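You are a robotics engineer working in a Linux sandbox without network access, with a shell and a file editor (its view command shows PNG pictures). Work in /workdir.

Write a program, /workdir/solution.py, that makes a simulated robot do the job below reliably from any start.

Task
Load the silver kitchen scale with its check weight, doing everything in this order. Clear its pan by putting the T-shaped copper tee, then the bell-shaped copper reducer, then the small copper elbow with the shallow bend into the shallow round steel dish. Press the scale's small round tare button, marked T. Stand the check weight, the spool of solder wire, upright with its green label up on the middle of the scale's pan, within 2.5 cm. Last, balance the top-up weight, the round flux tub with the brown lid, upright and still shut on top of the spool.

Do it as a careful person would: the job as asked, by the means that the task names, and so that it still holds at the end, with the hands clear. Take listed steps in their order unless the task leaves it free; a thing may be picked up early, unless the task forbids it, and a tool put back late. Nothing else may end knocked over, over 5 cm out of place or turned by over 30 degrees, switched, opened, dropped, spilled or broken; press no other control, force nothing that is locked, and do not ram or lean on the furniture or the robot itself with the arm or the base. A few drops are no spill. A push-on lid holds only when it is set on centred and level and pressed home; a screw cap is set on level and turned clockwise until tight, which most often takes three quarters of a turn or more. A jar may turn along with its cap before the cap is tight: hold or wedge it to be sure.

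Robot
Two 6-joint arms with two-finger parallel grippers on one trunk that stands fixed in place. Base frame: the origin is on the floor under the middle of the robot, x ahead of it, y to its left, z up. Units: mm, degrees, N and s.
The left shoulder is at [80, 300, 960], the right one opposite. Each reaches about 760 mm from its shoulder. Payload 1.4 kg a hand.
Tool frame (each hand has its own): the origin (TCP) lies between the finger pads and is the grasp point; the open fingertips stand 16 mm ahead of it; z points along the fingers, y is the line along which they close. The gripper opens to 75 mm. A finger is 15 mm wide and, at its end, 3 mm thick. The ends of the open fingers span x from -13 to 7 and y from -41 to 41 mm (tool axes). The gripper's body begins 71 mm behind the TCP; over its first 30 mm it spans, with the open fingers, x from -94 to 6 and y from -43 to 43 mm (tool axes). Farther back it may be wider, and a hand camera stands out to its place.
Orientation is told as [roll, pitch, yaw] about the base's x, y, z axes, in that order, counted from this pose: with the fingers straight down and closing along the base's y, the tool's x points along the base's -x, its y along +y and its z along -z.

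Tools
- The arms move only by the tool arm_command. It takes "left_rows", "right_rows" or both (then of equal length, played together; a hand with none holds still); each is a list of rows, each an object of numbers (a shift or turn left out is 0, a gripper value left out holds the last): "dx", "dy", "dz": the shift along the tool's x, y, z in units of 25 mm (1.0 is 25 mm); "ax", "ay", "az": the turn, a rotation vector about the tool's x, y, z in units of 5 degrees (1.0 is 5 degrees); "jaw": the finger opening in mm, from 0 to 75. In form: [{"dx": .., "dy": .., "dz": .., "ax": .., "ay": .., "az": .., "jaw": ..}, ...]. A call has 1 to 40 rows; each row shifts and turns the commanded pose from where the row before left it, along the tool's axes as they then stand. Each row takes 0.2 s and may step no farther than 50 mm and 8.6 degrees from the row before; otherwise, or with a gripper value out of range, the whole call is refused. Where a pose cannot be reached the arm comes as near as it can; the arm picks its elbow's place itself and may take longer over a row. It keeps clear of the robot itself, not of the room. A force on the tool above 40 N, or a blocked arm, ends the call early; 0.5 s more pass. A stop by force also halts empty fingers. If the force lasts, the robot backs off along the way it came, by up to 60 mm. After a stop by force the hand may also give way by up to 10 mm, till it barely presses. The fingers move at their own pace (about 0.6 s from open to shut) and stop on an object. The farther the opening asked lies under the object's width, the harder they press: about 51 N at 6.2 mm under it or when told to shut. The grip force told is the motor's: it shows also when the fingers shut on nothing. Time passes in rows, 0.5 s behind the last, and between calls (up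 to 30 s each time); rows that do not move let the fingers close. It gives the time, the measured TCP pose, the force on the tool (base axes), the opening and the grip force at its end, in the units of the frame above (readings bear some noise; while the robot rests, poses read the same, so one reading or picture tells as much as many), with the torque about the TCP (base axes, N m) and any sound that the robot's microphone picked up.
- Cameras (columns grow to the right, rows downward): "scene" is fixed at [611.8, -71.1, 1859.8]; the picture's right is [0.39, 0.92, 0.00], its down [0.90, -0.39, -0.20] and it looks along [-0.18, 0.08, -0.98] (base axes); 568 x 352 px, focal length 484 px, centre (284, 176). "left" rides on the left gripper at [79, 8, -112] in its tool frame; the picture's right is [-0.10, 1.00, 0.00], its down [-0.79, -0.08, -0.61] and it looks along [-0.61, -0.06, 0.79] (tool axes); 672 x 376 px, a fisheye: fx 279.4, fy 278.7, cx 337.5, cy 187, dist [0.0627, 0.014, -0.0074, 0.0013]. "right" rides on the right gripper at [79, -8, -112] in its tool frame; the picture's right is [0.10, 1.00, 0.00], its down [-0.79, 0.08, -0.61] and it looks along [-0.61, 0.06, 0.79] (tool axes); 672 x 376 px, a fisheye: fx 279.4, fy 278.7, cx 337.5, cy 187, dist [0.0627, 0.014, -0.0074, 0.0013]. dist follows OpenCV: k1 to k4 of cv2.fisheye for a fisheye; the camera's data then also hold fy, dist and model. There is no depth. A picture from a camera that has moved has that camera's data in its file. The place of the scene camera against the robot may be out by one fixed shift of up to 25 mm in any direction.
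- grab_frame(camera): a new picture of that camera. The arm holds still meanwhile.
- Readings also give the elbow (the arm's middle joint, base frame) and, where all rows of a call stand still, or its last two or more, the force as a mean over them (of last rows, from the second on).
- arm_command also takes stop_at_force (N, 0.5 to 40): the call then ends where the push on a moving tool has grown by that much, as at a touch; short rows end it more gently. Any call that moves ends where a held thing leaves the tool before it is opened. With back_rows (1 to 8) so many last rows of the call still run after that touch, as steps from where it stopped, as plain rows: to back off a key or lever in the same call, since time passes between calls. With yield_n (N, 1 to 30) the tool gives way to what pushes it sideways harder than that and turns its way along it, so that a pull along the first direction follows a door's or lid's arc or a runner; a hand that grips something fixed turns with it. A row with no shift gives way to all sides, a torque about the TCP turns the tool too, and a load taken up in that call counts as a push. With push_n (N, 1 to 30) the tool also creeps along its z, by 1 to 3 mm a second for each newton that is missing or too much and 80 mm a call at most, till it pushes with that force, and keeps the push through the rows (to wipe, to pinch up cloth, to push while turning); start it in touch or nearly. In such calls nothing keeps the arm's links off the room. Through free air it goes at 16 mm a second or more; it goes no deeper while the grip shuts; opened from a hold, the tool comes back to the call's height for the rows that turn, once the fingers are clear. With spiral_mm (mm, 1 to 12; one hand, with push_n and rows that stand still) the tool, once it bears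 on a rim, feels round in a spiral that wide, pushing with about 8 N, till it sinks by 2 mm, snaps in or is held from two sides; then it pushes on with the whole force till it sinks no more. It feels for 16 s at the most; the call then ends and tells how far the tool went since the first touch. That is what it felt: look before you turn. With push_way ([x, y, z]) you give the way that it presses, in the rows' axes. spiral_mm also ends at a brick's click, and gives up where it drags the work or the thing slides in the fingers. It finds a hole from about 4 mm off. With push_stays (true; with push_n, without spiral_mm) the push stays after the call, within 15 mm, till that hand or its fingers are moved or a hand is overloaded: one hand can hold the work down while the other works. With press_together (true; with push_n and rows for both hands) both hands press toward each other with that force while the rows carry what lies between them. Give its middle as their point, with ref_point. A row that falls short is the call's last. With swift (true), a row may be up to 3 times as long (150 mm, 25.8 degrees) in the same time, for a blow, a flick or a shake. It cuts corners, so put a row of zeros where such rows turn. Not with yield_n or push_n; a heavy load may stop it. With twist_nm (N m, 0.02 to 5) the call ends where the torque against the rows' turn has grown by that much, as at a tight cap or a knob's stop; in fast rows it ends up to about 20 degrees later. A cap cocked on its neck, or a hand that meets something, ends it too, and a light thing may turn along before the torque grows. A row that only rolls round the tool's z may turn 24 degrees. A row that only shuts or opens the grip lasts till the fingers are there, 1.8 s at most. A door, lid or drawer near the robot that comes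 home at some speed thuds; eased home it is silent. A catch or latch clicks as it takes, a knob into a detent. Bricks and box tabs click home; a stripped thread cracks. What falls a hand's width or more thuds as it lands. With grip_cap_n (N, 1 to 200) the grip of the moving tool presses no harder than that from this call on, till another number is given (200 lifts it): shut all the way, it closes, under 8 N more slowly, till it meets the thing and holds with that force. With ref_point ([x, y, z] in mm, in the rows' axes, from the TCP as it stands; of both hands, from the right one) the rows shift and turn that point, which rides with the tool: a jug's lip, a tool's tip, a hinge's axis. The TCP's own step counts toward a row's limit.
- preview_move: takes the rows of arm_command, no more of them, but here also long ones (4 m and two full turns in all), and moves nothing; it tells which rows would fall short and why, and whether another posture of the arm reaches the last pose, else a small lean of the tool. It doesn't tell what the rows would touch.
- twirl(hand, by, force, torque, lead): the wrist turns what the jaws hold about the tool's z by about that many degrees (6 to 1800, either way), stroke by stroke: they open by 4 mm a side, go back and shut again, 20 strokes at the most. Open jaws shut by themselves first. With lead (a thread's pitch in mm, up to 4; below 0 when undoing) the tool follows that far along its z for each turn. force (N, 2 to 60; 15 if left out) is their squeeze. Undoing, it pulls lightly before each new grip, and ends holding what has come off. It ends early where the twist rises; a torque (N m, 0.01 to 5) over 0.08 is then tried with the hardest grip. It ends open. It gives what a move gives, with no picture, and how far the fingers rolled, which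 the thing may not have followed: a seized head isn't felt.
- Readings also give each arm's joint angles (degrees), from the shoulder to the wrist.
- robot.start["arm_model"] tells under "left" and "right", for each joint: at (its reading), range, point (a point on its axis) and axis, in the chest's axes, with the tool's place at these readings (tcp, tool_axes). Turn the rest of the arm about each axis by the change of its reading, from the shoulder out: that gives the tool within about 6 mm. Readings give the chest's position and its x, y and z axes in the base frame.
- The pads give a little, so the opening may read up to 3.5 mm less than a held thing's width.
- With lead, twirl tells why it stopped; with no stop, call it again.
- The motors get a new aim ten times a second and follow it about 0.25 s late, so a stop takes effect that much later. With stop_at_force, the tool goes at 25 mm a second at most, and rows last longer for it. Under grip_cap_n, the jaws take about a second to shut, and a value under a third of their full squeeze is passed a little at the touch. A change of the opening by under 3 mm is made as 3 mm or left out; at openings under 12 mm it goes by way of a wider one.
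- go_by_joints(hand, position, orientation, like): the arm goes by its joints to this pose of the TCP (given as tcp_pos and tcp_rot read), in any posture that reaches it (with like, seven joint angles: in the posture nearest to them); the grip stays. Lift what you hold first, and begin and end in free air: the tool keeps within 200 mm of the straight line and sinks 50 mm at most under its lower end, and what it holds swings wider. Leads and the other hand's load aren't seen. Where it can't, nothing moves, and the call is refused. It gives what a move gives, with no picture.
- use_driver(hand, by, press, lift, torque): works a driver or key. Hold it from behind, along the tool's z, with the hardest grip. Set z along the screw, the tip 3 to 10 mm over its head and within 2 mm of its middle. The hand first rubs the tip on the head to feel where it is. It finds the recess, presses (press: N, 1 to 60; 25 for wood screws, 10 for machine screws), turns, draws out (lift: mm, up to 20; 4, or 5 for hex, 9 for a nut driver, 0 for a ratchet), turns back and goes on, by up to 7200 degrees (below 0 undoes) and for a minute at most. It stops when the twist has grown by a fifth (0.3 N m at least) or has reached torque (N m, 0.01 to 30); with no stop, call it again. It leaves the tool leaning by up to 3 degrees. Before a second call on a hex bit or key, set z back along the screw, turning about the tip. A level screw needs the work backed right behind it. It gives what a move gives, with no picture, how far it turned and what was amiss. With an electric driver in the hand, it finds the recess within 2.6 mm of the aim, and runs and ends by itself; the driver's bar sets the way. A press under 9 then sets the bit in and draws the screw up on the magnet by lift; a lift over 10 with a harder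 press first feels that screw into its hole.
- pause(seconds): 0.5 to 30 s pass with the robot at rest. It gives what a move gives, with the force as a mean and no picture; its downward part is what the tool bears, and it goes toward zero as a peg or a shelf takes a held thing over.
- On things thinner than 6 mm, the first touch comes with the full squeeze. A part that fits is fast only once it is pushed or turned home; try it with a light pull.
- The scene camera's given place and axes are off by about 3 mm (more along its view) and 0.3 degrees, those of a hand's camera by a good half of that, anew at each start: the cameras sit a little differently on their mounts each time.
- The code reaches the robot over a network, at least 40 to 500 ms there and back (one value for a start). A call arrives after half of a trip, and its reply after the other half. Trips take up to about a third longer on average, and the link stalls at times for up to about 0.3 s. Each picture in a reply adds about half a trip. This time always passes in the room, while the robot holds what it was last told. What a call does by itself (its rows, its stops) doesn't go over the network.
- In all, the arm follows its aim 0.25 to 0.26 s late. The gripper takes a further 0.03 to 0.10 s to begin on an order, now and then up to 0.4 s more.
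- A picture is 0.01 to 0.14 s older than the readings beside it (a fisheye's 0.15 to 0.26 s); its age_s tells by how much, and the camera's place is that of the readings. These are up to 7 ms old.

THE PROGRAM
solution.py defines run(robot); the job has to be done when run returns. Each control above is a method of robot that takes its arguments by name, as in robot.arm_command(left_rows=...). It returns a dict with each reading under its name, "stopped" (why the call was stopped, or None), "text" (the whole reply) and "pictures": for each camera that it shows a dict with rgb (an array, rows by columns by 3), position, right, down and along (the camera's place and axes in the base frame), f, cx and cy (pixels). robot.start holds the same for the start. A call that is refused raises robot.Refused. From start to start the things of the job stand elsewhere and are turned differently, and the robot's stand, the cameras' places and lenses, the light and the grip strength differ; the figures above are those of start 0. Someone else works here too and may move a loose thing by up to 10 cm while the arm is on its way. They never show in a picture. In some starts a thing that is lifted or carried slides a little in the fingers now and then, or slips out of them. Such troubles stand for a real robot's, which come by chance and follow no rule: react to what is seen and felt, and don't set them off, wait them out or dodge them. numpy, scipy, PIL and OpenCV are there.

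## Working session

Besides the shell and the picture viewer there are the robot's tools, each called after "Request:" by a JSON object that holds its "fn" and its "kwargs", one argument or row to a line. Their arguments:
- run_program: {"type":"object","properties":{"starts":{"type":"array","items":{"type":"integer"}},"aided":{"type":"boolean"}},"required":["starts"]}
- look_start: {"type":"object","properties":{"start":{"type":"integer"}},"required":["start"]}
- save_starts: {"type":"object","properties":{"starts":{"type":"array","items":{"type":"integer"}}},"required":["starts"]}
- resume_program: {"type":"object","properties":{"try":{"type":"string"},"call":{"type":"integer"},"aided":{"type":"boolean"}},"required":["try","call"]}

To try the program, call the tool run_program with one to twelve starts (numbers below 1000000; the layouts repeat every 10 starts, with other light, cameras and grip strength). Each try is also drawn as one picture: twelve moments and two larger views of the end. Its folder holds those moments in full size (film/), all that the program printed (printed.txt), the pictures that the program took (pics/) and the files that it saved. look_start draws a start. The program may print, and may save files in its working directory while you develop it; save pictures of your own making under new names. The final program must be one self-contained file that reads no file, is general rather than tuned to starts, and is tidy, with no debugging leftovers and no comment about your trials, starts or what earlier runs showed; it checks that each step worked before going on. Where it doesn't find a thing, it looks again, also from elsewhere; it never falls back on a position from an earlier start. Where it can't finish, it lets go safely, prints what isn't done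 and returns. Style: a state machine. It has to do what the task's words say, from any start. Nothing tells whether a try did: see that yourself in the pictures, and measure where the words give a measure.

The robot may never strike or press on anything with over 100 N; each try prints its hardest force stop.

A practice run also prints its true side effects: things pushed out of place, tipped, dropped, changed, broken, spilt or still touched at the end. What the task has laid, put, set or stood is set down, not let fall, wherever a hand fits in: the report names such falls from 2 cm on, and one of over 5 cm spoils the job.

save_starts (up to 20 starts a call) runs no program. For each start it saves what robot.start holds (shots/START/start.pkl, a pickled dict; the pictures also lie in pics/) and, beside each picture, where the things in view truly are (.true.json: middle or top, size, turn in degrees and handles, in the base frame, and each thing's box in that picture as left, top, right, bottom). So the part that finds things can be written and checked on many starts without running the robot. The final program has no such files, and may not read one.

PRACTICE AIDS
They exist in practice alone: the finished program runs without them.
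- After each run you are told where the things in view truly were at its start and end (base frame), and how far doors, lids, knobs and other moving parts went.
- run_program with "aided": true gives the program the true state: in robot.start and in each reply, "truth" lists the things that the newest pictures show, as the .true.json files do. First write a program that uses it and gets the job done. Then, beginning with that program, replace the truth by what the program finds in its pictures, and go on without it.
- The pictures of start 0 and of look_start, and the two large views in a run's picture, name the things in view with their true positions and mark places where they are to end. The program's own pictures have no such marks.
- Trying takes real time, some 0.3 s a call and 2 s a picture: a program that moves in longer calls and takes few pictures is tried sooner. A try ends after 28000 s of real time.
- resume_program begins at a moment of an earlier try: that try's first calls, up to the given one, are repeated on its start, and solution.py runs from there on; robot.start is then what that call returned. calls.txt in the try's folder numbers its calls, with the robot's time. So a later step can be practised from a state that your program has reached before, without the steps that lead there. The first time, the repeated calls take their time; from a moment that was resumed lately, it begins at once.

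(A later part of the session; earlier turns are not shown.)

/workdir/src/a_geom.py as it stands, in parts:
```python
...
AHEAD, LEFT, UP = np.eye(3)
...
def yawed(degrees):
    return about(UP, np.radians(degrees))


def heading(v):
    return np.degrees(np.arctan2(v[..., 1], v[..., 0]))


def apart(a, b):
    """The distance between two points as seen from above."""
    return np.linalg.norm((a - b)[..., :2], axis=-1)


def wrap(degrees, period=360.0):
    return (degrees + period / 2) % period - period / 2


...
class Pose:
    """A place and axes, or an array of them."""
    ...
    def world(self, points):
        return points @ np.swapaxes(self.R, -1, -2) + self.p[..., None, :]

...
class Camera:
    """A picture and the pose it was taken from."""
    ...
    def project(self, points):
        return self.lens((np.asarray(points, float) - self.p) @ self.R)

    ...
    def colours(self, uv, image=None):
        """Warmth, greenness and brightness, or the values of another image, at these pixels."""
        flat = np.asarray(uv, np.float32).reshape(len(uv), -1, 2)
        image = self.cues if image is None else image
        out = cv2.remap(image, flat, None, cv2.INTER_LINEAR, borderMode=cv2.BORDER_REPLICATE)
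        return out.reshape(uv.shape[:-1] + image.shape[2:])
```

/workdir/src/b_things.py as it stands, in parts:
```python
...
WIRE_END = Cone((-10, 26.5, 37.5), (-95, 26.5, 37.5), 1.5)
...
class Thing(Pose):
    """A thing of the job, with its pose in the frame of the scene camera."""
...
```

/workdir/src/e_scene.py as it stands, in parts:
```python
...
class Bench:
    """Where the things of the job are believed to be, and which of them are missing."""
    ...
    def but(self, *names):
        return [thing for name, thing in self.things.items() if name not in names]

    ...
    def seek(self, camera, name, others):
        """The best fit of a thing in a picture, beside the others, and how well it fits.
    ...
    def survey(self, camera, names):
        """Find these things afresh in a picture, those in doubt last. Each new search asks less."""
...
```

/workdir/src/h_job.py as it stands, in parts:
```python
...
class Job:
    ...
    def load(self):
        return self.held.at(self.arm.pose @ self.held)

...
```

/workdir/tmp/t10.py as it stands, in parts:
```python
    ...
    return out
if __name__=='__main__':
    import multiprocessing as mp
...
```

Request:
{"fn": "run_program", "kwargs": {
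  "starts": [490,491,492,493,494,495,496,497,498,499]
}}

```text
start 490: the program ran to its end; ended at 311 s after 119 calls; force stops 0; side effects: none; picture: runs/050_start490/film.png
truly, at the start (base frame, mm): copper tee middle [608.0, 67.0, 919.0], turned 90.0 degrees; steel parts dish middle [646.0, 214.0, 911.0], turned 170.0 degrees; copper reducer coupling middle [619.0, -33.0, 942.0], turned -18.0 degrees; shallow copper elbow middle [545.0, 75.0, 917.0], turned 90.0 degrees; kitchen scale tare button middle [474.0, -35.0, 909.0], slid to -0.0 (shut 0.0, open 2.0); solder wire spool middle [556.0, -214.0, 911.0], turned 90.0 degrees; kitchen scale pan top [578.0, 20.0, 908.0], turned -90.0 degrees; flux tub middle [460.0, 210.0, 908.0], turned 90.0 degrees; flux tub lid middle [460.0, 210.0, 924.0], turned 90.0 degrees; eighth bend of the thin copper strip middle [420.0, 541.0, 890.0], turned to -0.0 degrees (shut 0.0, open 70.0); seventh bend of the thin copper strip middle [457.0, 542.0, 890.0], turned to -0.0 degrees (shut 0.0, open 70.0); sixth bend of the thin copper strip middle [493.0, 542.0, 890.0], turned to -0.0 degrees (shut 0.0, open 70.0); fifth bend of the thin copper strip middle [529.0, 543.0, 890.0], turned to -0.0 degrees (shut 0.0, open 70.0); thin copper strip middle [565.0, 543.0, 890.0], turned 90.0 degrees; kitchen scale middle [560.0, 20.0, 899.0], turned -90.0 degrees; fourth bend of the thin copper strip middle [601.0, 544.0, 890.0], turned to -0.0 degrees (shut 0.0, open 70.0)
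truly, at the end (base frame, mm): copper tee middle [671.0, 237.0, 915.0], turned 85.0 degrees; steel parts dish middle [646.0, 214.0, 911.0], turned 170.0 degrees; copper reducer coupling middle [656.0, 185.0, 938.0], turned -37.0 degrees; shallow copper elbow middle [619.0, 215.0, 913.0], turned 92.0 degrees; kitchen scale tare button middle [474.0, -35.0, 909.0], slid to -0.0 (shut 0.0, open 2.0); solder wire spool middle [562.0, 13.0, 929.0], turned 120.0 degrees; kitchen scale pan top [578.0, 20.0, 908.0], turned -90.0 degrees; flux tub middle [591.0, 28.0, 968.0], turned 81.0 degrees; eighth bend of the thin copper strip middle [420.0, 541.0, 890.0], turned to -0.0 degrees (shut 0.0, open 70.0); seventh bend of the thin copper strip middle [457.0, 542.0, 890.0], turned to -0.0 degrees (shut 0.0, open 70.0); sixth bend of the thin copper strip middle [493.0, 542.0, 890.0], turned to -0.0 degrees (shut 0.0, open 70.0); fifth bend of the thin copper strip middle [529.0, 543.0, 890.0], turned to -0.0 degrees (shut 0.0, open 70.0); thin copper strip middle [565.0, 543.0, 890.0], turned 90.0 degrees; fourth bend of the thin copper strip middle [601.0, 544.0, 890.0], turned to -0.0 degrees (shut 0.0, open 70.0); third bend of the thin copper strip middle [637.0, 544.0, 890.0], turned to -0.0 degrees (shut 0.0, open 70.0); first bend of the large copper sheet middle [628.0, 600.0, 890.0], turned to -0.0 degrees (shut 0.0, open 45.0)
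truly, parts that move: kitchen scale tare button slides from 0 (shut) to 2 (open) mm: -0 at the start, -0 to 2 on the way, -0 at the end; eighth bend of the thin copper strip turns from 0 (shut) to 70 (open) degrees: -0 at the start, -0 to -0 on the way, -0 at the end; seventh bend of the thin copper strip turns from 0 (shut) to 70 (open) degrees: -0 at the start, -0 to -0 on the way, -0 at the end; sixth bend of the thin copper strip turns from 0 (shut) to 70 (open) degrees: -0 at the start, -0 to -0 on the way, -0 at the end; fifth bend of the thin copper strip turns from 0 (shut) to 70 (open) degrees: -0 at the start, -0 to -0 on the way, -0 at the end; fourth bend of the thin copper strip turns from 0 (shut) to 70 (open) degrees: -0 at the start, -0 to -0 on the way, -0 at the end; third bend of the thin copper strip turns from 0 (shut) to 70 (open) degrees: -0 at the start, -0 to -0 on the way, -0 at the end; second bend of the thin copper strip turns from 0 (shut) to 70 (open) degrees: -0 at the start, -0 to -0 on the way, -0 at the end
The job is done.

start 491: the program ran to its end; ended at 345 s after 118 calls; force stops 0; side effects: none; picture: runs/050_start491/film.png
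truly, at the start (base frame, mm): copper tee middle [558.0, 117.0, 919.0], turned 90.0 degrees; steel parts dish middle [589.0, 258.0, 911.0], turned 81.0 degrees; copper reducer coupling middle [472.0, 39.0, 942.0], turned 70.0 degrees; shallow copper elbow middle [495.0, 125.0, 917.0], turned 90.0 degrees; kitchen scale tare button middle [424.0, 15.0, 909.0], slid to -0.0 (shut 0.0, open 2.0); solder wire spool middle [490.0, -142.0, 911.0], turned 90.0 degrees; kitchen scale pan top [528.0, 70.0, 908.0], turned -90.0 degrees; flux tub middle [410.0, 260.0, 908.0], turned 90.0 degrees; flux tub lid middle [410.0, 260.0, 924.0], turned 90.0 degrees; kitchen scale middle [510.0, 70.0, 899.0], turned -90.0 degrees; tape measure middle [660.0, -130.0, 923.0], turned 120.0 degrees; eighth bend of the thin copper strip middle [370.0, 591.0, 890.0], turned to -0.0 degrees (shut 0.0, open 70.0); seventh bend of the thin copper strip middle [407.0, 592.0, 890.0], turned to -0.0 degrees (shut 0.0, open 70.0); sixth bend of the thin copper strip middle [443.0, 592.0, 890.0], turned to -0.0 degrees (shut 0.0, open 70.0); fifth bend of the thin copper strip middle [479.0, 593.0, 890.0], turned to -0.0 degrees (shut 0.0, open 70.0); thin copper strip middle [515.0, 593.0, 890.0], turned 90.0 degrees
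truly, at the end (base frame, mm): copper tee middle [605.0, 280.0, 915.0], turned 88.0 degrees; steel parts dish middle [589.0, 258.0, 911.0], turned 81.0 degrees; copper reducer coupling middle [577.0, 233.0, 938.0], turned 135.0 degrees; shallow copper elbow middle [556.0, 272.0, 913.0], turned 44.0 degrees; kitchen scale tare button middle [424.0, 15.0, 909.0], slid to -0.0 (shut 0.0, open 2.0); solder wire spool middle [510.0, 63.0, 929.0], turned 120.0 degrees; kitchen scale pan top [528.0, 70.0, 908.0], turned -90.0 degrees; flux tub middle [539.0, 77.0, 968.0], turned 71.0 degrees
truly, parts that move: kitchen scale tare button slides from 0 (shut) to 2 (open) mm: -0 at the start, -0 to 2 on the way, -0 at the end; eighth bend of the thin copper strip turns from 0 (shut) to 70 (open) degrees: -0 at the start, -0 to -0 on the way, -0 at the end; seventh bend of the thin copper strip turns from 0 (shut) to 70 (open) degrees: -0 at the start, -0 to -0 on the way, -0 at the end; sixth bend of the thin copper strip turns from 0 (shut) to 70 (open) degrees: -0 at the start, -0 to -0 on the way, -0 at the end; fifth bend of the thin copper strip turns from 0 (shut) to 70 (open) degrees: -0 at the start, -0 to -0 on the way, -0 at the end; fourth bend of the thin copper strip turns from 0 (shut) to 70 (open) degrees: -0 at the start, -0 to -0 on the way, -0 at the end; third bend of the thin copper strip turns from 0 (shut) to 70 (open) degrees: -0 at the start, -0 to -0 on the way, -0 at the end; first bend of the thin copper strip turns from 0 (shut) to 70 (open) degrees: -0 at the start, -0 to -0 on the way, -0 at the end
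The job is done.

start 492: the program ran to its end; ended at 260 s after 120 calls; force stops 0; side effects: none; picture: runs/050_start492/film.png
truly, at the start (base frame, mm): copper tee middle [558.0, 67.0, 919.0], turned 90.0 degrees; steel parts dish middle [544.0, 206.0, 911.0], turned 174.0 degrees; copper reducer coupling middle [467.0, -2.0, 942.0], turned 96.0 degrees; shallow copper elbow middle [495.0, 75.0, 917.0], turned 90.0 degrees; kitchen scale tare button middle [424.0, -35.0, 909.0], slid to -0.0 (shut 0.0, open 2.0); solder wire spool middle [520.0, -207.0, 911.0], turned 90.0 degrees; kitchen scale pan top [528.0, 20.0, 908.0], turned -90.0 degrees; flux tub middle [410.0, 210.0, 908.0], turned 90.0 degrees; flux tub lid middle [410.0, 210.0, 924.0], turned 90.0 degrees; eighth bend of the thin copper strip middle [370.0, 541.0, 890.0], turned to -0.0 degrees (shut 0.0, open 70.0); seventh bend of the thin copper strip middle [407.0, 542.0, 890.0], turned to -0.0 degrees (shut 0.0, open 70.0); sixth bend of the thin copper strip middle [443.0, 542.0, 890.0], turned to -0.0 degrees (shut 0.0, open 70.0); fifth bend of the thin copper strip middle [479.0, 543.0, 890.0], turned to -0.0 degrees (shut 0.0, open 70.0); thin copper strip middle [515.0, 543.0, 890.0], turned 90.0 degrees; fourth bend of the thin copper strip middle [551.0, 544.0, 890.0], turned to -0.0 degrees (shut 0.0, open 70.0); kitchen scale middle [510.0, 20.0, 899.0], turned -90.0 degrees
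truly, at the end (base frame, mm): copper tee middle [564.0, 227.0, 915.0], turned 81.0 degrees; steel parts dish middle [544.0, 206.0, 911.0], turned 174.0 degrees; copper reducer coupling middle [547.0, 177.0, 938.0], turned 119.0 degrees; shallow copper elbow middle [508.0, 210.0, 913.0], turned 51.0 degrees; kitchen scale tare button middle [424.0, -35.0, 909.0], slid to -0.0 (shut 0.0, open 2.0); solder wire spool middle [515.0, 13.0, 929.0], turned 123.0 degrees; kitchen scale pan top [528.0, 20.0, 908.0], turned -90.0 degrees; flux tub middle [544.0, 30.0, 968.0], turned 77.0 degrees; eighth bend of the thin copper strip middle [370.0, 541.0, 890.0], turned to -0.0 degrees (shut 0.0, open 70.0); seventh bend of the thin copper strip middle [407.0, 542.0, 890.0], turned to -0.0 degrees (shut 0.0, open 70.0); sixth bend of the thin copper strip middle [443.0, 542.0, 890.0], turned to -0.0 degrees (shut 0.0, open 70.0); first bend of the large copper sheet middle [578.0, 600.0, 890.0], turned to -0.0 degrees (shut 0.0, open 45.0)
truly, parts that move: kitchen scale tare button slides from 0 (shut) to 2 (open) mm: -0 at the start, -0 to 2 on the way, -0 at the end; eighth bend of the thin copper strip turns from 0 (shut) to 70 (open) degrees: -0 at the start, -0 to -0 on the way, -0 at the end; seventh bend of the thin copper strip turns from 0 (shut) to 70 (open) degrees: -0 at the start, -0 to -0 on the way, -0 at the end; sixth bend of the thin copper strip turns from 0 (shut) to 70 (open) degrees: -0 at the start, -0 to -0 on the way, -0 at the end; fifth bend of the thin copper strip turns from 0 (shut) to 70 (open) degrees: -0 at the start, -0 to -0 on the way, -0 at the end; fourth bend of the thin copper strip turns from 0 (shut) to 70 (open) degrees: -0 at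 the start, -0 to -0 on the way, -0 at the end; third bend of the thin copper strip turns from 0 (shut) to 70 (open) degrees: -0 at the start, -0 to -0 on the way, -0 at the end; second bend of the thin copper strip turns from 0 (shut) to 70 (open) degrees: -0 at the start, -0 to -0 on the way, -0 at the end
The job is done.

start 493: the program ran to its end; ended at 286 s after 113 calls; force stops 0; side effects: none; picture: runs/050_start493/film.png
truly, at the start (base frame, mm): copper tee middle [558.0, 117.0, 919.0], turned 90.0 degrees; steel parts dish middle [654.0, 261.0, 911.0], turned -108.0 degrees; copper reducer coupling middle [493.0, 49.0, 942.0], turned 173.0 degrees; shallow copper elbow middle [495.0, 125.0, 917.0], turned 90.0 degrees; kitchen scale tare button middle [424.0, 15.0, 909.0], slid to -0.0 (shut 0.0, open 2.0); solder wire spool middle [447.0, -133.0, 911.0], turned 90.0 degrees; kitchen scale pan top [528.0, 70.0, 908.0], turned -90.0 degrees; flux tub middle [410.0, 260.0, 908.0], turned 90.0 degrees; flux tub lid middle [410.0, 260.0, 924.0], turned 90.0 degrees; kitchen scale middle [510.0, 70.0, 899.0], turned -90.0 degrees; tape measure middle [660.0, -130.0, 923.0], turned 120.0 degrees; eighth bend of the thin copper strip middle [370.0, 591.0, 890.0], turned to -0.0 degrees (shut 0.0, open 70.0); seventh bend of the thin copper strip middle [407.0, 592.0, 890.0], turned to -0.0 degrees (shut 0.0, open 70.0); sixth bend of the thin copper strip middle [443.0, 592.0, 890.0], turned to -0.0 degrees (shut 0.0, open 70.0); fifth bend of the thin copper strip middle [479.0, 593.0, 890.0], turned to -0.0 degrees (shut 0.0, open 70.0); thin copper strip middle [515.0, 593.0, 890.0], turned 90.0 degrees
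truly, at the end (base frame, mm): copper tee middle [681.0, 283.0, 915.0], turned 88.0 degrees; steel parts dish middle [654.0, 261.0, 911.0], turned -107.0 degrees; copper reducer coupling middle [656.0, 231.0, 938.0], turned -165.0 degrees; shallow copper elbow middle [625.0, 266.0, 913.0], turned 61.0 degrees; kitchen scale tare button middle [424.0, 15.0, 909.0], slid to -0.0 (shut 0.0, open 2.0); solder wire spool middle [507.0, 64.0, 929.0], turned 109.0 degrees; kitchen scale pan top [528.0, 70.0, 908.0], turned -90.0 degrees; flux tub middle [542.0, 70.0, 968.0], turned 71.0 degrees; eighth bend of the thin copper strip middle [370.0, 591.0, 890.0], turned to -0.0 degrees (shut 0.0, open 70.0)
truly, parts that move: kitchen scale tare button slides from 0 (shut) to 2 (open) mm: -0 at the start, -0 to 2 on the way, -0 at the end; eighth bend of the thin copper strip turns from 0 (shut) to 70 (open) degrees: -0 at the start, -0 to -0 on the way, -0 at the end; seventh bend of the thin copper strip turns from 0 (shut) to 70 (open) degrees: -0 at the start, -0 to -0 on the way, -0 at the end; sixth bend of the thin copper strip turns from 0 (shut) to 70 (open) degrees: -0 at the start, -0 to -0 on the way, -0 at the end; fifth bend of the thin copper strip turns from 0 (shut) to 70 (open) degrees: -0 at the start, -0 to -0 on the way, -0 at the end; fourth bend of the thin copper strip turns from 0 (shut) to 70 (open) degrees: -0 at the start, -0 to -0 on the way, -0 at the end; third bend of the thin copper strip turns from 0 (shut) to 70 (open) degrees: -0 at the start, -0 to -0 on the way, -0 at the end; first bend of the thin copper strip turns from 0 (shut) to 70 (open) degrees: -0 at the start, -0 to -0 on the way, -0 at the end
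The job is done.

start 494: the program ran to its end; ended at 321 s after 122 calls; force stops 0; side effects: none; picture: runs/050_start494/film.png
truly, at the start (base frame, mm): copper tee middle [558.0, 67.0, 919.0], turned 90.0 degrees; steel parts dish middle [562.0, 217.0, 911.0], turned -113.0 degrees; copper reducer coupling middle [500.0, -4.0, 942.0], turned 32.0 degrees; shallow copper elbow middle [495.0, 75.0, 917.0], turned 90.0 degrees; kitchen scale tare button middle [424.0, -35.0, 909.0], slid to -0.0 (shut 0.0, open 2.0); solder wire spool middle [467.0, -161.0, 911.0], turned 90.0 degrees; kitchen scale pan top [528.0, 20.0, 908.0], turned -90.0 degrees; flux tub middle [410.0, 210.0, 908.0], turned 90.0 degrees; flux tub lid middle [410.0, 210.0, 924.0], turned 90.0 degrees; eighth bend of the thin copper strip middle [370.0, 541.0, 890.0], turned to -0.0 degrees (shut 0.0, open 70.0); seventh bend of the thin copper strip middle [407.0, 542.0, 890.0], turned to -0.0 degrees (shut 0.0, open 70.0); sixth bend of the thin copper strip middle [443.0, 542.0, 890.0], turned to -0.0 degrees (shut 0.0, open 70.0); fifth bend of the thin copper strip middle [479.0, 543.0, 890.0], turned to -0.0 degrees (shut 0.0, open 70.0); thin copper strip middle [515.0, 543.0, 890.0], turned 90.0 degrees; kitchen scale middle [510.0, 20.0, 899.0], turned -90.0 degrees; fourth bend of the thin copper strip middle [551.0, 544.0, 890.0], turned to -0.0 degrees (shut 0.0, open 70.0)
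truly, at the end (base frame, mm): copper tee middle [575.0, 240.0, 915.0], turned 82.0 degrees; steel parts dish middle [562.0, 217.0, 911.0], turned -113.0 degrees; copper reducer coupling middle [562.0, 188.0, 938.0], turned 15.0 degrees; shallow copper elbow middle [531.0, 218.0, 913.0], turned 62.0 degrees; kitchen scale tare button middle [424.0, -35.0, 909.0], slid to -0.0 (shut 0.0, open 2.0); solder wire spool middle [513.0, 14.0, 929.0], turned 117.0 degrees; kitchen scale pan top [528.0, 20.0, 908.0], turned -90.0 degrees; flux tub middle [542.0, 28.0, 968.0], turned 82.0 degrees; seventh bend of the thin copper strip middle [407.0, 542.0, 890.0], turned to -0.0 degrees (shut 0.0, open 70.0); sixth bend of the thin copper strip middle [443.0, 542.0, 890.0], turned to -0.0 degrees (shut 0.0, open 70.0); fifth bend of the thin copper strip middle [479.0, 543.0, 890.0], turned to -0.0 degrees (shut 0.0, open 70.0); thin copper strip middle [515.0, 543.0, 890.0], turned 90.0 degrees; fourth bend of the thin copper strip middle [551.0, 544.0, 890.0], turned to -0.0 degrees (shut 0.0, open 70.0); third bend of the thin copper strip middle [587.0, 544.0, 890.0], turned to -0.0 degrees (shut 0.0, open 70.0); first bend of the large copper sheet middle [578.0, 600.0, 890.0], turned to -0.0 degrees (shut 0.0, open 45.0); second bend of the thin copper strip middle [623.0, 545.0, 890.0], turned to -0.0 degrees (shut 0.0, open 70.0)
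truly, parts that move: kitchen scale tare button slides from 0 (shut) to 2 (open) mm: -0 at the start, -0 to 2 on the way, -0 at the end; eighth bend of the thin copper strip turns from 0 (shut) to 70 (open) degrees: -0 at the start, -0 to -0 on the way, -0 at the end; seventh bend of the thin copper strip turns from 0 (shut) to 70 (open) degrees: -0 at the start, -0 to -0 on the way, -0 at the end; sixth bend of the thin copper strip turns from 0 (shut) to 70 (open) degrees: -0 at the start, -0 to -0 on the way, -0 at the end; fifth bend of the thin copper strip turns from 0 (shut) to 70 (open) degrees: -0 at the start, -0 to -0 on the way, -0 at the end; fourth bend of the thin copper strip turns from 0 (shut) to 70 (open) degrees: -0 at the start, -0 to -0 on the way, -0 at the end; third bend of the thin copper strip turns from 0 (shut) to 70 (open) degrees: -0 at the start, -0 to -0 on the way, -0 at the end; second bend of the thin copper strip turns from 0 (shut) to 70 (open) degrees: -0 at the start, -0 to -0 on the way, -0 at the end
The job is done.

start 495: the program ran to its end; ended at 316 s after 139 calls; force stops 0; side effects: none; picture: runs/050_start495/film.png
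truly, at the start (base frame, mm): copper tee middle [558.0, 67.0, 919.0], turned 90.0 degrees; steel parts dish middle [634.0, 220.0, 911.0], turned -103.0 degrees; copper reducer coupling middle [545.0, -4.0, 942.0], turned -142.0 degrees; shallow copper elbow middle [495.0, 75.0, 917.0], turned 90.0 degrees; kitchen scale tare button middle [424.0, -35.0, 909.0], slid to -0.0 (shut 0.0, open 2.0); solder wire spool middle [445.0, -201.0, 911.0], turned 90.0 degrees; kitchen scale pan top [528.0, 20.0, 908.0], turned -90.0 degrees; flux tub middle [410.0, 210.0, 908.0], turned 90.0 degrees; flux tub lid middle [410.0, 210.0, 924.0], turned 90.0 degrees; eighth bend of the thin copper strip middle [370.0, 541.0, 890.0], turned to -0.0 degrees (shut 0.0, open 70.0); seventh bend of the thin copper strip middle [407.0, 542.0, 890.0], turned to -0.0 degrees (shut 0.0, open 70.0); sixth bend of the thin copper strip middle [443.0, 542.0, 890.0], turned to -0.0 degrees (shut 0.0, open 70.0); fifth bend of the thin copper strip middle [479.0, 543.0, 890.0], turned to -0.0 degrees (shut 0.0, open 70.0); thin copper strip middle [515.0, 543.0, 890.0], turned 90.0 degrees; fourth bend of the thin copper strip middle [551.0, 544.0, 890.0], turned to -0.0 degrees (shut 0.0, open 70.0); kitchen scale middle [510.0, 20.0, 899.0], turned -90.0 degrees
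truly, at the end (base frame, mm): copper tee middle [651.0, 242.0, 915.0], turned 84.0 degrees; steel parts dish middle [634.0, 220.0, 911.0], turned -103.0 degrees; copper reducer coupling middle [640.0, 190.0, 938.0], turned -121.0 degrees; shallow copper elbow middle [604.0, 217.0, 913.0], turned 66.0 degrees; kitchen scale tare button middle [424.0, -35.0, 909.0], slid to -0.0 (shut 0.0, open 2.0); solder wire spool middle [495.0, -9.0, 929.0], turned 118.0 degrees; kitchen scale pan top [528.0, 20.0, 908.0], turned -90.0 degrees; flux tub middle [526.0, 4.0, 968.0], turned 75.0 degrees; eighth bend of the thin copper strip middle [370.0, 541.0, 890.0], turned to -0.0 degrees (shut 0.0, open 70.0); seventh bend of the thin copper strip middle [407.0, 542.0, 890.0], turned to -0.0 degrees (shut 0.0, open 70.0); sixth bend of the thin copper strip middle [443.0, 542.0, 890.0], turned to -0.0 degrees (shut 0.0, open 70.0); fifth bend of the thin copper strip middle [479.0, 543.0, 890.0], turned to -0.0 degrees (shut 0.0, open 70.0); thin copper strip middle [515.0, 543.0, 890.0], turned 90.0 degrees; fourth bend of the thin copper strip middle [551.0, 544.0, 890.0], turned to -0.0 degrees (shut 0.0, open 70.0); first bend of the large copper sheet middle [578.0, 600.0, 890.0], turned to -0.0 degrees (shut 0.0, open 45.0); second bend of the large copper sheet middle [578.0, 657.0, 890.0], turned to -0.0 degrees (shut 0.0, open 45.0)
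truly, parts that move: kitchen scale tare button slides from 0 (shut) to 2 (open) mm: -0 at the start, -0 to 2 on the way, -0 at the end; eighth bend of the thin copper strip turns from 0 (shut) to 70 (open) degrees: -0 at the start, -0 to -0 on the way, -0 at the end; seventh bend of the thin copper strip turns from 0 (shut) to 70 (open) degrees: -0 at the start, -0 to -0 on the way, -0 at the end; sixth bend of the thin copper strip turns from 0 (shut) to 70 (open) degrees: -0 at the start, -0 to -0 on the way, -0 at the end; fifth bend of the thin copper strip turns from 0 (shut) to 70 (open) degrees: -0 at the start, -0 to -0 on the way, -0 at the end; fourth bend of the thin copper strip turns from 0 (shut) to 70 (open) degrees: -0 at the start, -0 to -0 on the way, -0 at the end; third bend of the thin copper strip turns from 0 (shut) to 70 (open) degrees: -0 at the start, -0 to -0 on the way, -0 at the end; second bend of the thin copper strip turns from 0 (shut) to 70 (open) degrees: -0 at the start, -0 to -0 on the way, -0 at the end
Found the elbow in a new pose.
The job is done.

start 496: the program ran to its end; ended at 309 s after 139 calls; force stops 0; side effects: none; picture: runs/050_start496/film.png
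truly, at the start (base frame, mm): copper tee middle [608.0, 17.0, 919.0], turned 90.0 degrees; steel parts dish middle [664.0, 170.0, 911.0], turned -123.0 degrees; copper reducer coupling middle [509.0, -55.0, 942.0], turned 103.0 degrees; shallow copper elbow middle [545.0, 25.0, 917.0], turned 90.0 degrees; kitchen scale tare button middle [474.0, -85.0, 909.0], slid to -0.0 (shut 0.0, open 2.0); solder wire spool middle [461.0, -267.0, 911.0], turned 90.0 degrees; kitchen scale pan top [578.0, -30.0, 908.0], turned -90.0 degrees; flux tub middle [460.0, 160.0, 908.0], turned 90.0 degrees; flux tub lid middle [460.0, 160.0, 924.0], turned 90.0 degrees; eighth bend of the thin copper strip middle [420.0, 491.0, 890.0], turned to -0.0 degrees (shut 0.0, open 70.0); seventh bend of the thin copper strip middle [457.0, 492.0, 890.0], turned to -0.0 degrees (shut 0.0, open 70.0); sixth bend of the thin copper strip middle [493.0, 492.0, 890.0], turned to -0.0 degrees (shut 0.0, open 70.0); fifth bend of the thin copper strip middle [529.0, 493.0, 890.0], turned to -0.0 degrees (shut 0.0, open 70.0); thin copper strip middle [565.0, 493.0, 890.0], turned 90.0 degrees; fourth bend of the thin copper strip middle [601.0, 494.0, 890.0], turned to -0.0 degrees (shut 0.0, open 70.0); kitchen scale middle [560.0, -30.0, 899.0], turned -90.0 degrees
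truly, at the end (base frame, mm): copper tee middle [688.0, 193.0, 915.0], turned 88.0 degrees; steel parts dish middle [664.0, 170.0, 911.0], turned -123.0 degrees; copper reducer coupling middle [664.0, 145.0, 938.0], turned 104.0 degrees; shallow copper elbow middle [633.0, 184.0, 913.0], turned 50.0 degrees; kitchen scale tare button middle [474.0, -85.0, 909.0], slid to -0.0 (shut 0.0, open 2.0); solder wire spool middle [562.0, -30.0, 929.0], turned 113.0 degrees; kitchen scale pan top [578.0, -30.0, 908.0], turned -90.0 degrees; flux tub middle [592.0, -17.0, 968.0], turned 71.0 degrees; first bend of the large copper sheet middle [628.0, 550.0, 890.0], turned to -0.0 degrees (shut 0.0, open 45.0); second bend of the large copper sheet middle [628.0, 607.0, 890.0], turned to -0.0 degrees (shut 0.0, open 45.0)
truly, parts that move: kitchen scale tare button slides from 0 (shut) to 2 (open) mm: -0 at the start, -0 to 2 on the way, -0 at the end; eighth bend of the thin copper strip turns from 0 (shut) to 70 (open) degrees: -0 at the start, -0 to -0 on the way, -0 at the end; seventh bend of the thin copper strip turns from 0 (shut) to 70 (open) degrees: -0 at the start, -0 to -0 on the way, -0 at the end; sixth bend of the thin copper strip turns from 0 (shut) to 70 (open) degrees: -0 at the start, -0 to -0 on the way, -0 at the end; fifth bend of the thin copper strip turns from 0 (shut) to 70 (open) degrees: -0 at the start, -0 to -0 on the way, -0 at the end; fourth bend of the thin copper strip turns from 0 (shut) to 70 (open) degrees: -0 at the start, -0 to -0 on the way, -0 at the end; third bend of the thin copper strip turns from 0 (shut) to 70 (open) degrees: -0 at the start, -0 to -0 on the way, -0 at the end; second bend of the thin copper strip turns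 from 0 (shut) to 70 (open) degrees: -0 at the start, -0 to -0 on the way, -0 at the end
The job is done.

start 497: the program ran to its end; ended at 257 s after 116 calls; force stops 0; side effects: none; picture: runs/050_start497/film.png
truly, at the start (base frame, mm): copper tee middle [508.0, 17.0, 919.0], turned 90.0 degrees; steel parts dish middle [588.0, 169.0, 911.0], turned -18.0 degrees; copper reducer coupling middle [441.0, -59.0, 942.0], turned 24.0 degrees; shallow copper elbow middle [445.0, 25.0, 917.0], turned 90.0 degrees; kitchen scale tare button middle [374.0, -85.0, 909.0], slid to -0.0 (shut 0.0, open 2.0); solder wire spool middle [461.0, -259.0, 911.0], turned 90.0 degrees; kitchen scale pan top [478.0, -30.0, 908.0], turned -90.0 degrees; flux tub middle [360.0, 160.0, 908.0], turned 90.0 degrees; eighth bend of the thin copper strip middle [320.0, 491.0, 890.0], turned to -0.0 degrees (shut 0.0, open 70.0); seventh bend of the thin copper strip middle [357.0, 492.0, 890.0], turned to -0.0 degrees (shut 0.0, open 70.0); sixth bend of the thin copper strip middle [393.0, 492.0, 890.0], turned to -0.0 degrees (shut 0.0, open 70.0); fifth bend of the thin copper strip middle [429.0, 493.0, 890.0], turned to -0.0 degrees (shut 0.0, open 70.0); thin copper strip middle [465.0, 493.0, 890.0], turned 90.0 degrees; tape measure middle [610.0, -230.0, 923.0], turned 120.0 degrees; fourth bend of the thin copper strip middle [501.0, 494.0, 890.0], turned to -0.0 degrees (shut 0.0, open 70.0); first bend of the large copper sheet middle [528.0, 550.0, 890.0], turned to -0.0 degrees (shut 0.0, open 45.0)
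truly, at the end (base frame, mm): copper tee middle [604.0, 189.0, 915.0], turned 78.0 degrees; steel parts dish middle [588.0, 169.0, 911.0], turned -18.0 degrees; copper reducer coupling middle [581.0, 138.0, 938.0], turned 50.0 degrees; shallow copper elbow middle [554.0, 173.0, 913.0], turned 60.0 degrees; kitchen scale tare button middle [374.0, -85.0, 909.0], slid to -0.0 (shut 0.0, open 2.0); solder wire spool middle [463.0, -35.0, 929.0], turned 119.0 degrees; kitchen scale pan top [478.0, -30.0, 908.0], turned -90.0 degrees; flux tub middle [494.0, -21.0, 968.0], turned 75.0 degrees; tape measure middle [610.0, -230.0, 923.0], turned 120.0 degrees
truly, parts that move: kitchen scale tare button slides from 0 (shut) to 2 (open) mm: -0 at the start, -0 to 2 on the way, -0 at the end; eighth bend of the thin copper strip turns from 0 (shut) to 70 (open) degrees: -0 at the start, -0 to -0 on the way, -0 at the end; seventh bend of the thin copper strip turns from 0 (shut) to 70 (open) degrees: -0 at the start, -0 to -0 on the way, -0 at the end; sixth bend of the thin copper strip turns from 0 (shut) to 70 (open) degrees: -0 at the start, -0 to -0 on the way, -0 at the end; fifth bend of the thin copper strip turns from 0 (shut) to 70 (open) degrees: -0 at the start, -0 to -0 on the way, -0 at the end; fourth bend of the thin copper strip turns from 0 (shut) to 70 (open) degrees: -0 at the start, -0 to -0 on the way, -0 at the end; first bend of the large copper sheet turns from 0 (shut) to 45 (open) degrees: -0 at the start, -0 to -0 on the way, -0 at the end; first bend of the thin copper strip turns from 0 (shut) to 70 (open) degrees: -0 at the start, -0 to -0 on the way, -0 at the end
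The job is done.

start 498: the program ran to its end; ended at 334 s after 119 calls; force stops 0; side effects: none; picture: runs/050_start498/film.png
truly, at the start (base frame, mm): copper tee middle [558.0, 17.0, 919.0], turned 90.0 degrees; steel parts dish middle [655.0, 181.0, 911.0], turned 10.0 degrees; copper reducer coupling middle [477.0, -60.0, 942.0], turned 177.0 degrees; shallow copper elbow middle [495.0, 25.0, 917.0], turned 90.0 degrees; kitchen scale tare button middle [424.0, -85.0, 909.0], slid to -0.0 (shut 0.0, open 2.0); solder wire spool middle [506.0, -228.0, 911.0], turned 90.0 degrees; kitchen scale pan top [528.0, -30.0, 908.0], turned -90.0 degrees; flux tub middle [410.0, 160.0, 908.0], turned 90.0 degrees; flux tub lid middle [410.0, 160.0, 924.0], turned 90.0 degrees; eighth bend of the thin copper strip middle [370.0, 491.0, 890.0], turned to -0.0 degrees (shut 0.0, open 70.0); seventh bend of the thin copper strip middle [407.0, 492.0, 890.0], turned to -0.0 degrees (shut 0.0, open 70.0); sixth bend of the thin copper strip middle [443.0, 492.0, 890.0], turned to -0.0 degrees (shut 0.0, open 70.0); fifth bend of the thin copper strip middle [479.0, 493.0, 890.0], turned to -0.0 degrees (shut 0.0, open 70.0); thin copper strip middle [515.0, 493.0, 890.0], turned 90.0 degrees; fourth bend of the thin copper strip middle [551.0, 494.0, 890.0], turned to -0.0 degrees (shut 0.0, open 70.0); kitchen scale middle [510.0, -30.0, 899.0], turned -90.0 degrees
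truly, at the end (base frame, mm): copper tee middle [678.0, 203.0, 915.0], turned 100.0 degrees; steel parts dish middle [655.0, 181.0, 911.0], turned 10.0 degrees; copper reducer coupling middle [635.0, 168.0, 938.0], turned -141.0 degrees; shallow copper elbow middle [648.0, 222.0, 913.0], turned 96.0 degrees; kitchen scale tare button middle [424.0, -85.0, 909.0], slid to -0.0 (shut 0.0, open 2.0); solder wire spool middle [513.0, -36.0, 929.0], turned 119.0 degrees; kitchen scale pan top [528.0, -30.0, 908.0], turned -90.0 degrees; flux tub middle [543.0, -21.0, 968.0], turned 76.0 degrees; eighth bend of the thin copper strip middle [370.0, 491.0, 890.0], turned to -0.0 degrees (shut 0.0, open 70.0); seventh bend of the thin copper strip middle [407.0, 492.0, 890.0], turned to -0.0 degrees (shut 0.0, open 70.0); sixth bend of the thin copper strip middle [443.0, 492.0, 890.0], turned to -0.0 degrees (shut 0.0, open 70.0); fifth bend of the thin copper strip middle [479.0, 493.0, 890.0], turned to -0.0 degrees (shut 0.0, open 70.0); thin copper strip middle [515.0, 493.0, 890.0], turned 90.0 degrees; fourth bend of the thin copper strip middle [551.0, 494.0, 890.0], turned to -0.0 degrees (shut 0.0, open 70.0); third bend of the thin copper strip middle [587.0, 494.0, 890.0], turned to -0.0 degrees (shut 0.0, open 70.0); first bend of the large copper sheet middle [578.0, 550.0, 890.0], turned to -0.0 degrees (shut 0.0, open 45.0)
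truly, parts that move: kitchen scale tare button slides from 0 (shut) to 2 (open) mm: -0 at the start, -0 to 2 on the way, -0 at the end; eighth bend of the thin copper strip turns from 0 (shut) to 70 (open) degrees: -0 at the start, -0 to -0 on the way, -0 at the end; seventh bend of the thin copper strip turns from 0 (shut) to 70 (open) degrees: -0 at the start, -0 to -0 on the way, -0 at the end; sixth bend of the thin copper strip turns from 0 (shut) to 70 (open) degrees: -0 at the start, -0 to -0 on the way, -0 at the end; fifth bend of the thin copper strip turns from 0 (shut) to 70 (open) degrees: -0 at the start, -0 to -0 on the way, -0 at the end; fourth bend of the thin copper strip turns from 0 (shut) to 70 (open) degrees: -0 at the start, -0 to -0 on the way, -0 at the end; third bend of the thin copper strip turns from 0 (shut) to 70 (open) degrees: -0 at the start, -0 to -0 on the way, -0 at the end; first bend of the thin copper strip turns from 0 (shut) to 70 (open) degrees: -0 at the start, -0 to -0 on the way, -0 at the end
The job is done.

start 499: the program ran to its end; ended at 278 s after 116 calls; force stops 0; side effects: none; picture: runs/050_start499/film.png
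truly, at the start (base frame, mm): copper tee middle [558.0, 67.0, 919.0], turned 90.0 degrees; steel parts dish middle [563.0, 235.0, 911.0], turned 67.0 degrees; copper reducer coupling middle [460.0, -34.0, 942.0], turned 44.0 degrees; shallow copper elbow middle [495.0, 75.0, 917.0], turned 90.0 degrees; kitchen scale tare button middle [424.0, -35.0, 909.0], slid to -0.0 (shut 0.0, open 2.0); solder wire spool middle [434.0, -247.0, 911.0], turned 90.0 degrees; kitchen scale pan top [528.0, 20.0, 908.0], turned -90.0 degrees; flux tub middle [410.0, 210.0, 908.0], turned 90.0 degrees; flux tub lid middle [410.0, 210.0, 924.0], turned 90.0 degrees; eighth bend of the thin copper strip middle [370.0, 541.0, 890.0], turned to -0.0 degrees (shut 0.0, open 70.0); seventh bend of the thin copper strip middle [407.0, 542.0, 890.0], turned to -0.0 degrees (shut 0.0, open 70.0); sixth bend of the thin copper strip middle [443.0, 542.0, 890.0], turned to -0.0 degrees (shut 0.0, open 70.0); fifth bend of the thin copper strip middle [479.0, 543.0, 890.0], turned to -0.0 degrees (shut 0.0, open 70.0); thin copper strip middle [515.0, 543.0, 890.0], turned 90.0 degrees; kitchen scale middle [510.0, 20.0, 899.0], turned -90.0 degrees; fourth bend of the thin copper strip middle [551.0, 544.0, 890.0], turned to -0.0 degrees (shut 0.0, open 70.0)
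truly, at the end (base frame, mm): copper tee middle [574.0, 266.0, 915.0], turned 93.0 degrees; steel parts dish middle [563.0, 235.0, 911.0], turned 67.0 degrees; copper reducer coupling middle [576.0, 215.0, 938.0], turned 51.0 degrees; shallow copper elbow middle [527.0, 232.0, 913.0], turned 63.0 degrees; kitchen scale tare button middle [424.0, -35.0, 909.0], slid to -0.0 (shut 0.0, open 2.0); solder wire spool middle [514.0, 14.0, 929.0], turned 118.0 degrees; kitchen scale pan top [528.0, 20.0, 908.0], turned -90.0 degrees; flux tub middle [542.0, 26.0, 968.0], turned 78.0 degrees
truly, parts that move: kitchen scale tare button slides from 0 (shut) to 2 (open) mm: -0 at the start, -0 to 2 on the way, -0 at the end; eighth bend of the thin copper strip turns from 0 (shut) to 70 (open) degrees: -0 at the start, -0 to -0 on the way, -0 at the end; seventh bend of the thin copper strip turns from 0 (shut) to 70 (open) degrees: -0 at the start, -0 to -0 on the way, -0 at the end; sixth bend of the thin copper strip turns from 0 (shut) to 70 (open) degrees: -0 at the start, -0 to -0 on the way, -0 at the end; fifth bend of the thin copper strip turns from 0 (shut) to 70 (open) degrees: -0 at the start, -0 to -0 on the way, -0 at the end; fourth bend of the thin copper strip turns from 0 (shut) to 70 (open) degrees: -0 at the start, -0 to -0 on the way, -0 at the end; third bend of the thin copper strip turns from 0 (shut) to 70 (open) degrees: -0 at the start, -0 to -0 on the way, -0 at the end; first bend of the thin copper strip turns from 0 (shut) to 70 (open) degrees: -0 at the start, -0 to -0 on the way, -0 at the end
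The job is done.
```

```bash
cd /workdir; for s in 495 496; do ls runs/050_start$s/pics/*.png | sed 's/.*pics\///; s/.png//; s/_left/L/; s/_right/R/; s/_scene/S/' | tr '\n' ' '; echo; done; python3 - <<'EOF'
import glob,cv2,numpy as np,json
d='/workdir/runs/050_start495/pics/'
fs=sorted(glob.glob(d+'*_scene.png'))[-4:]
ims=[]
for f in fs:
    c=json.load(open(f.replace('.png','.json'))); p=np.array([528,20,920.])-c['position']
    z=p@c['along']; u=int(c['cx']+c['f']*(p@c['right'])/z); v=int(c['cy']+c['f']*(p@c['down'])/z)
    im=cv2.imread(f); im=np.pad(im,((80,80),(80,80),(0,0)))[v+5:v+155,u+5:u+155]
    im=cv2.resize(im,(300,300),interpolation=cv2.INTER_CUBIC); cv2.putText(im,f.split('/')[-1],(5,20),0,0.6,(0,255,255),2); ims.append(im)
cv2.imwrite('/workdir/tmp/z.png',np.hstack(ims))
EOF
```

```text
000L 000R 000S 004S 007L 009L 012L 014L 018L 021L 023L 028L 031S 034L 036L 039L 043L 046L 048L 053L 056S 059L 061L 062S 063L 065L 068L 071L 074L 076L 081L 083S 085R 088R 090R 092R 097S 099R 101R 104R 107R 110R 111S 113R 114S 118R 121S 123L 125L 128L 131L 133L 135L 140L 142S 144L 146L 148L 152L 154L 156L 161L 163L 165S 
000L 000R 000S 004S 007L 009L 012L 014L 018L 021L 023L 028L 031S 034L 036L 039L 043L 046L 048L 053L 056S 059L 061L 064L 067L 070L 072L 074L 079L 082S 084R 087R 089R 091R 096S 098R 100R 103R 106R 109R 110S 112R 113S 117R 120S 122R 125R 127R 130R 132R 133S 135R 136S 140R 143S 145R 147R 150R 153R 155R 157R 162R 164R 166S 
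```

View /workdir/tmp/z.png

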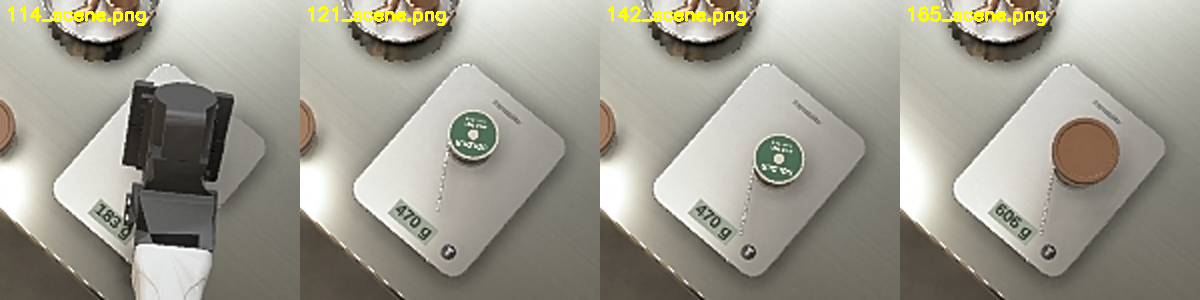

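```bash
cd /workdir && cat > tmp/wire_data.py <<'EOF'
# collects (picture file, spool p, scale pose) for scene pictures with the spool in sight
import sys; sys.path.insert(0,'/workdir/tmp')
from dev import *
from multiprocessing import Pool
def cam_of(f):
    c=json.load(open(f.replace('.png','.json'))); c['rgb']=cv2.imread(f)[:,:,::-1]; return Camera(c)
def job(d):
    fs=sorted(glob.glob(d+'/pics/*_scene.png'))[1:]; out=[]
    b=Bench(); b.survey(cam_of(fs[0]),['scale','dish','tub','spool'])
    if 'spool' not in b.things: return out
    out.append((fs[0],b['spool'].p,b['scale'].p,heading(b['spool'].R[:,0]),'bench'))
    for f in fs[4:-1]:
        cam=cam_of(f); t=Thing('spool',b['scale'].p+[32,9,18])
        b.things['spool']=t
        s,t=b.seek(cam,'spool',b.but('spool'))
        if s>0.5 and apart(t.p,b['scale'].p+[18,0,0])<35: out.append((f,t.p,b['scale'].p,heading(t.R[:,0]),'pan'))
    return out
if __name__=='__main__':
    ds=sorted(sum([glob.glob(f'/workdir/runs/{r}_start*') for r in ('036','037','040','045','048','049','050')],[]))
    with Pool(os.cpu_count()) as P: R=sum(P.map(job,ds),[])
    pickle.dump(R,open('/workdir/tmp/wire.pkl','wb'))
    print(len(R))
    for f,p,s,y,k in R:
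        if abs(y-(0 if k=='bench' else 28))>14 or '495' in f or '496' in f: print(f[14:],(p-s-[18,0,0]),round(y),k)
EOF
nproc; OMP_NUM_THREADS=1 timeout 550 python3 tmp/wire_data.py
```

```text
2
163
037_start441/pics/126_scene.png [ 7.8  9.8 18. ] 53 pan
045_start467/pics/117_scene.png [15.1  9.8 18. ] -110 pan
049_start484/pics/120_scene.png [13.   8.8 18. ] -117 pan
050_start495/pics/004_scene.png [ -49.7 -223.     0. ] 2 bench
050_start495/pics/121_scene.png [14.1 10.1 18. ] -115 pan
050_start495/pics/142_scene.png [ -2.9 -12.8  18. ] -84 pan
050_start496/pics/004_scene.png [ -83.1 -241.4   -0. ] 0 bench
050_start496/pics/120_scene.png [20.2 14.7 18. ] 23 pan
050_start496/pics/143_scene.png [15.8 13.1 18. ] 24 pan
```

```bash
cd /workdir; cat > tmp/wire_test.py <<'EOF'
import sys; sys.path.insert(0,'/workdir/tmp')
from wire_data import *
R=pickle.load(open('/workdir/tmp/wire.pkl','rb'))
yaws=np.arange(0,360,1.5)
def samp(cam,p,img,sides,n=24,lo=4,hi=-1):
    poses=Pose(np.tile(p,(len(yaws),1)),yawed(yaws)); line=np.linspace(WIRE_END.a,WIRE_END.b,n)[lo:hi]
    return [cam.colours(cam.project(poses.world(line+s*LEFT)),img) for s in sides]
def old(cam,p):
    l,o,r=(x[...,2] for x in samp(cam,p,cam.cues,(-4.5,0,4.5)))
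    return np.clip(np.maximum(np.minimum(o-l,o-r),np.minimum(l-o,r-o)),-0.03,0.08).mean(1)
def mk(w,cap,blur,n=48,neg=0.03,mode='ridge'):
    def f(cam,p):
        g=np.log(cam.rgb.sum(axis=2,dtype=np.float32)+40)
        if blur: g=cv2.GaussianBlur(g,(0,0),blur)
        if mode=='ridge':
            l,o,r=samp(cam,p,g,(-w,0,w),n,n//6,-n//24)
            return np.clip(np.maximum(np.minimum(o-l,o-r),np.minimum(l-o,r-o)),-neg,cap).mean(1)
        if mode=='fine':
            e=cv2.GaussianBlur(np.minimum(np.abs(g-cv2.medianBlur(g,5)),cap),(0,0),0.8)
            l,o,r=samp(cam,p,e,(-w,0,w),n,n//6,-n//24)
            return (o-np.maximum(l,r)).mean(1)
    return f
V={'old':old}
for w in (4.5,6):
  for cap in (0.05,0.1): V[f'r{w}/{cap}']=mk(w,cap,0)
for w in (6,8):
  for cap in (0.06,0.12,0.25): V[f'f{w}/{cap}']=mk(w,cap,0,mode='fine')
res={k:[] for k in V}
for f,p,s,y,kind in R:
    cam=cam_of(f); true=np.abs(wrap(yaws-(0 if kind=='bench' else 28)))<(8 if kind=='bench' else 16)
    if '441/pics/126' in f: pass
    for k,fn in V.items():
        sc=fn(cam,p); res[k].append((sc[true].max(),sc[~(np.abs(wrap(yaws-yaws[true][sc[true].argmax()]))<12)].max(),kind=='pan'))
for k,v in res.items():
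    v=np.array(v); q=v[:,0]/np.maximum(v[:,1],1e-3)
    print(k,'wrong',(q<1).sum(),'of',len(q),'pan',int(v[:,2].sum()),'worst',np.sort(q)[:7].round(2).tolist(),'median %.1f true %.3f'%(np.median(q),np.median(v[:,0])),[R[i][0][23:34] for i in np.argsort(q)[:2]])
EOF
python3 tmp/wire_test.py
```

```text
old wrong 5 of 163 pan 93 worst [-8.029999732971191, -1.5800000429153442, -0.9900000095367432, 0.3100000023841858, 0.6800000071525574, 1.149999976158142, 1.3799999952316284] median 8.8 true 0.080 ['495/pics/14', '495/pics/12']
r4.5/0.05 wrong 1 of 163 pan 93 worst [0.30000001192092896, 1.0700000524520874, 1.2599999904632568, 1.4199999570846558, 1.4600000381469727, 1.5299999713897705, 1.590000033378601] median 5.0 true 0.050 ['441/pics/12', '476/pics/00']
r4.5/0.1 wrong 1 of 163 pan 93 worst [0.30000001192092896, 1.2899999618530273, 1.4500000476837158, 1.4600000381469727, 1.5800000429153442, 1.6200000047683716, 1.6399999856948853] median 6.3 true 0.100 ['441/pics/12', '476/pics/00']
r6/0.05 wrong 1 of 163 pan 93 worst [0.47999998927116394, 1.0700000524520874, 1.1699999570846558, 1.3200000524520874, 1.3300000429153442, 1.350000023841858, 1.4299999475479126] median 4.2 true 0.050 ['441/pics/12', '476/pics/00']
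r6/0.1 wrong 1 of 163 pan 93 worst [0.5, 1.2699999809265137, 1.3799999952316284, 1.4199999570846558, 1.440000057220459, 1.4500000476837158, 1.4900000095367432] median 5.7 true 0.100 ['441/pics/12', '476/pics/00']
f6/0.06 wrong 2 of 163 pan 93 worst [-0.09000000357627869, 0.46000000834465027, 2.240000009536743, 2.3299999237060547, 2.4100000858306885, 2.559999942779541, 2.740000009536743] median 22.1 true 0.023 ['441/pics/12', '476/pics/00']
f6/0.12 wrong 2 of 163 pan 93 worst [-0.05999999865889549, 0.5299999713897705, 1.600000023841858, 2.25, 2.2699999809265137, 3.190000057220459, 3.440000057220459] median 45.1 true 0.050 ['441/pics/12', '476/pics/00']
f6/0.25 wrong 1 of 163 pan 93 worst [-0.05000000074505806, 1.4900000095367432, 1.850000023841858, 2.069999933242798, 2.630000114440918, 3.0199999809265137, 3.119999885559082] median 79.8 true 0.104 ['441/pics/12', '470/pics/00']
f8/0.06 wrong 2 of 163 pan 93 worst [-0.09000000357627869, 0.6000000238418579, 1.5199999809265137, 2.0199999809265137, 2.509999990463257, 3.1600000858306885, 3.2100000381469727] median 29.4 true 0.031 ['441/pics/12', '476/pics/00']
f8/0.12 wrong 2 of 163 pan 93 worst [-0.05999999865889549, 0.7900000214576721, 1.5499999523162842, 1.8700000047683716, 1.940000057220459, 2.4200000762939453, 2.5299999713897705] median 55.5 true 0.064 ['441/pics/12', '476/pics/00']
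f8/0.25 wrong 1 of 163 pan 93 worst [-0.05000000074505806, 1.4299999475479126, 1.7000000476837158, 1.850000023841858, 2.190000057220459, 2.5399999618530273, 2.640000104904175] median 87.7 true 0.119 ['441/pics/12', '470/pics/00']
```

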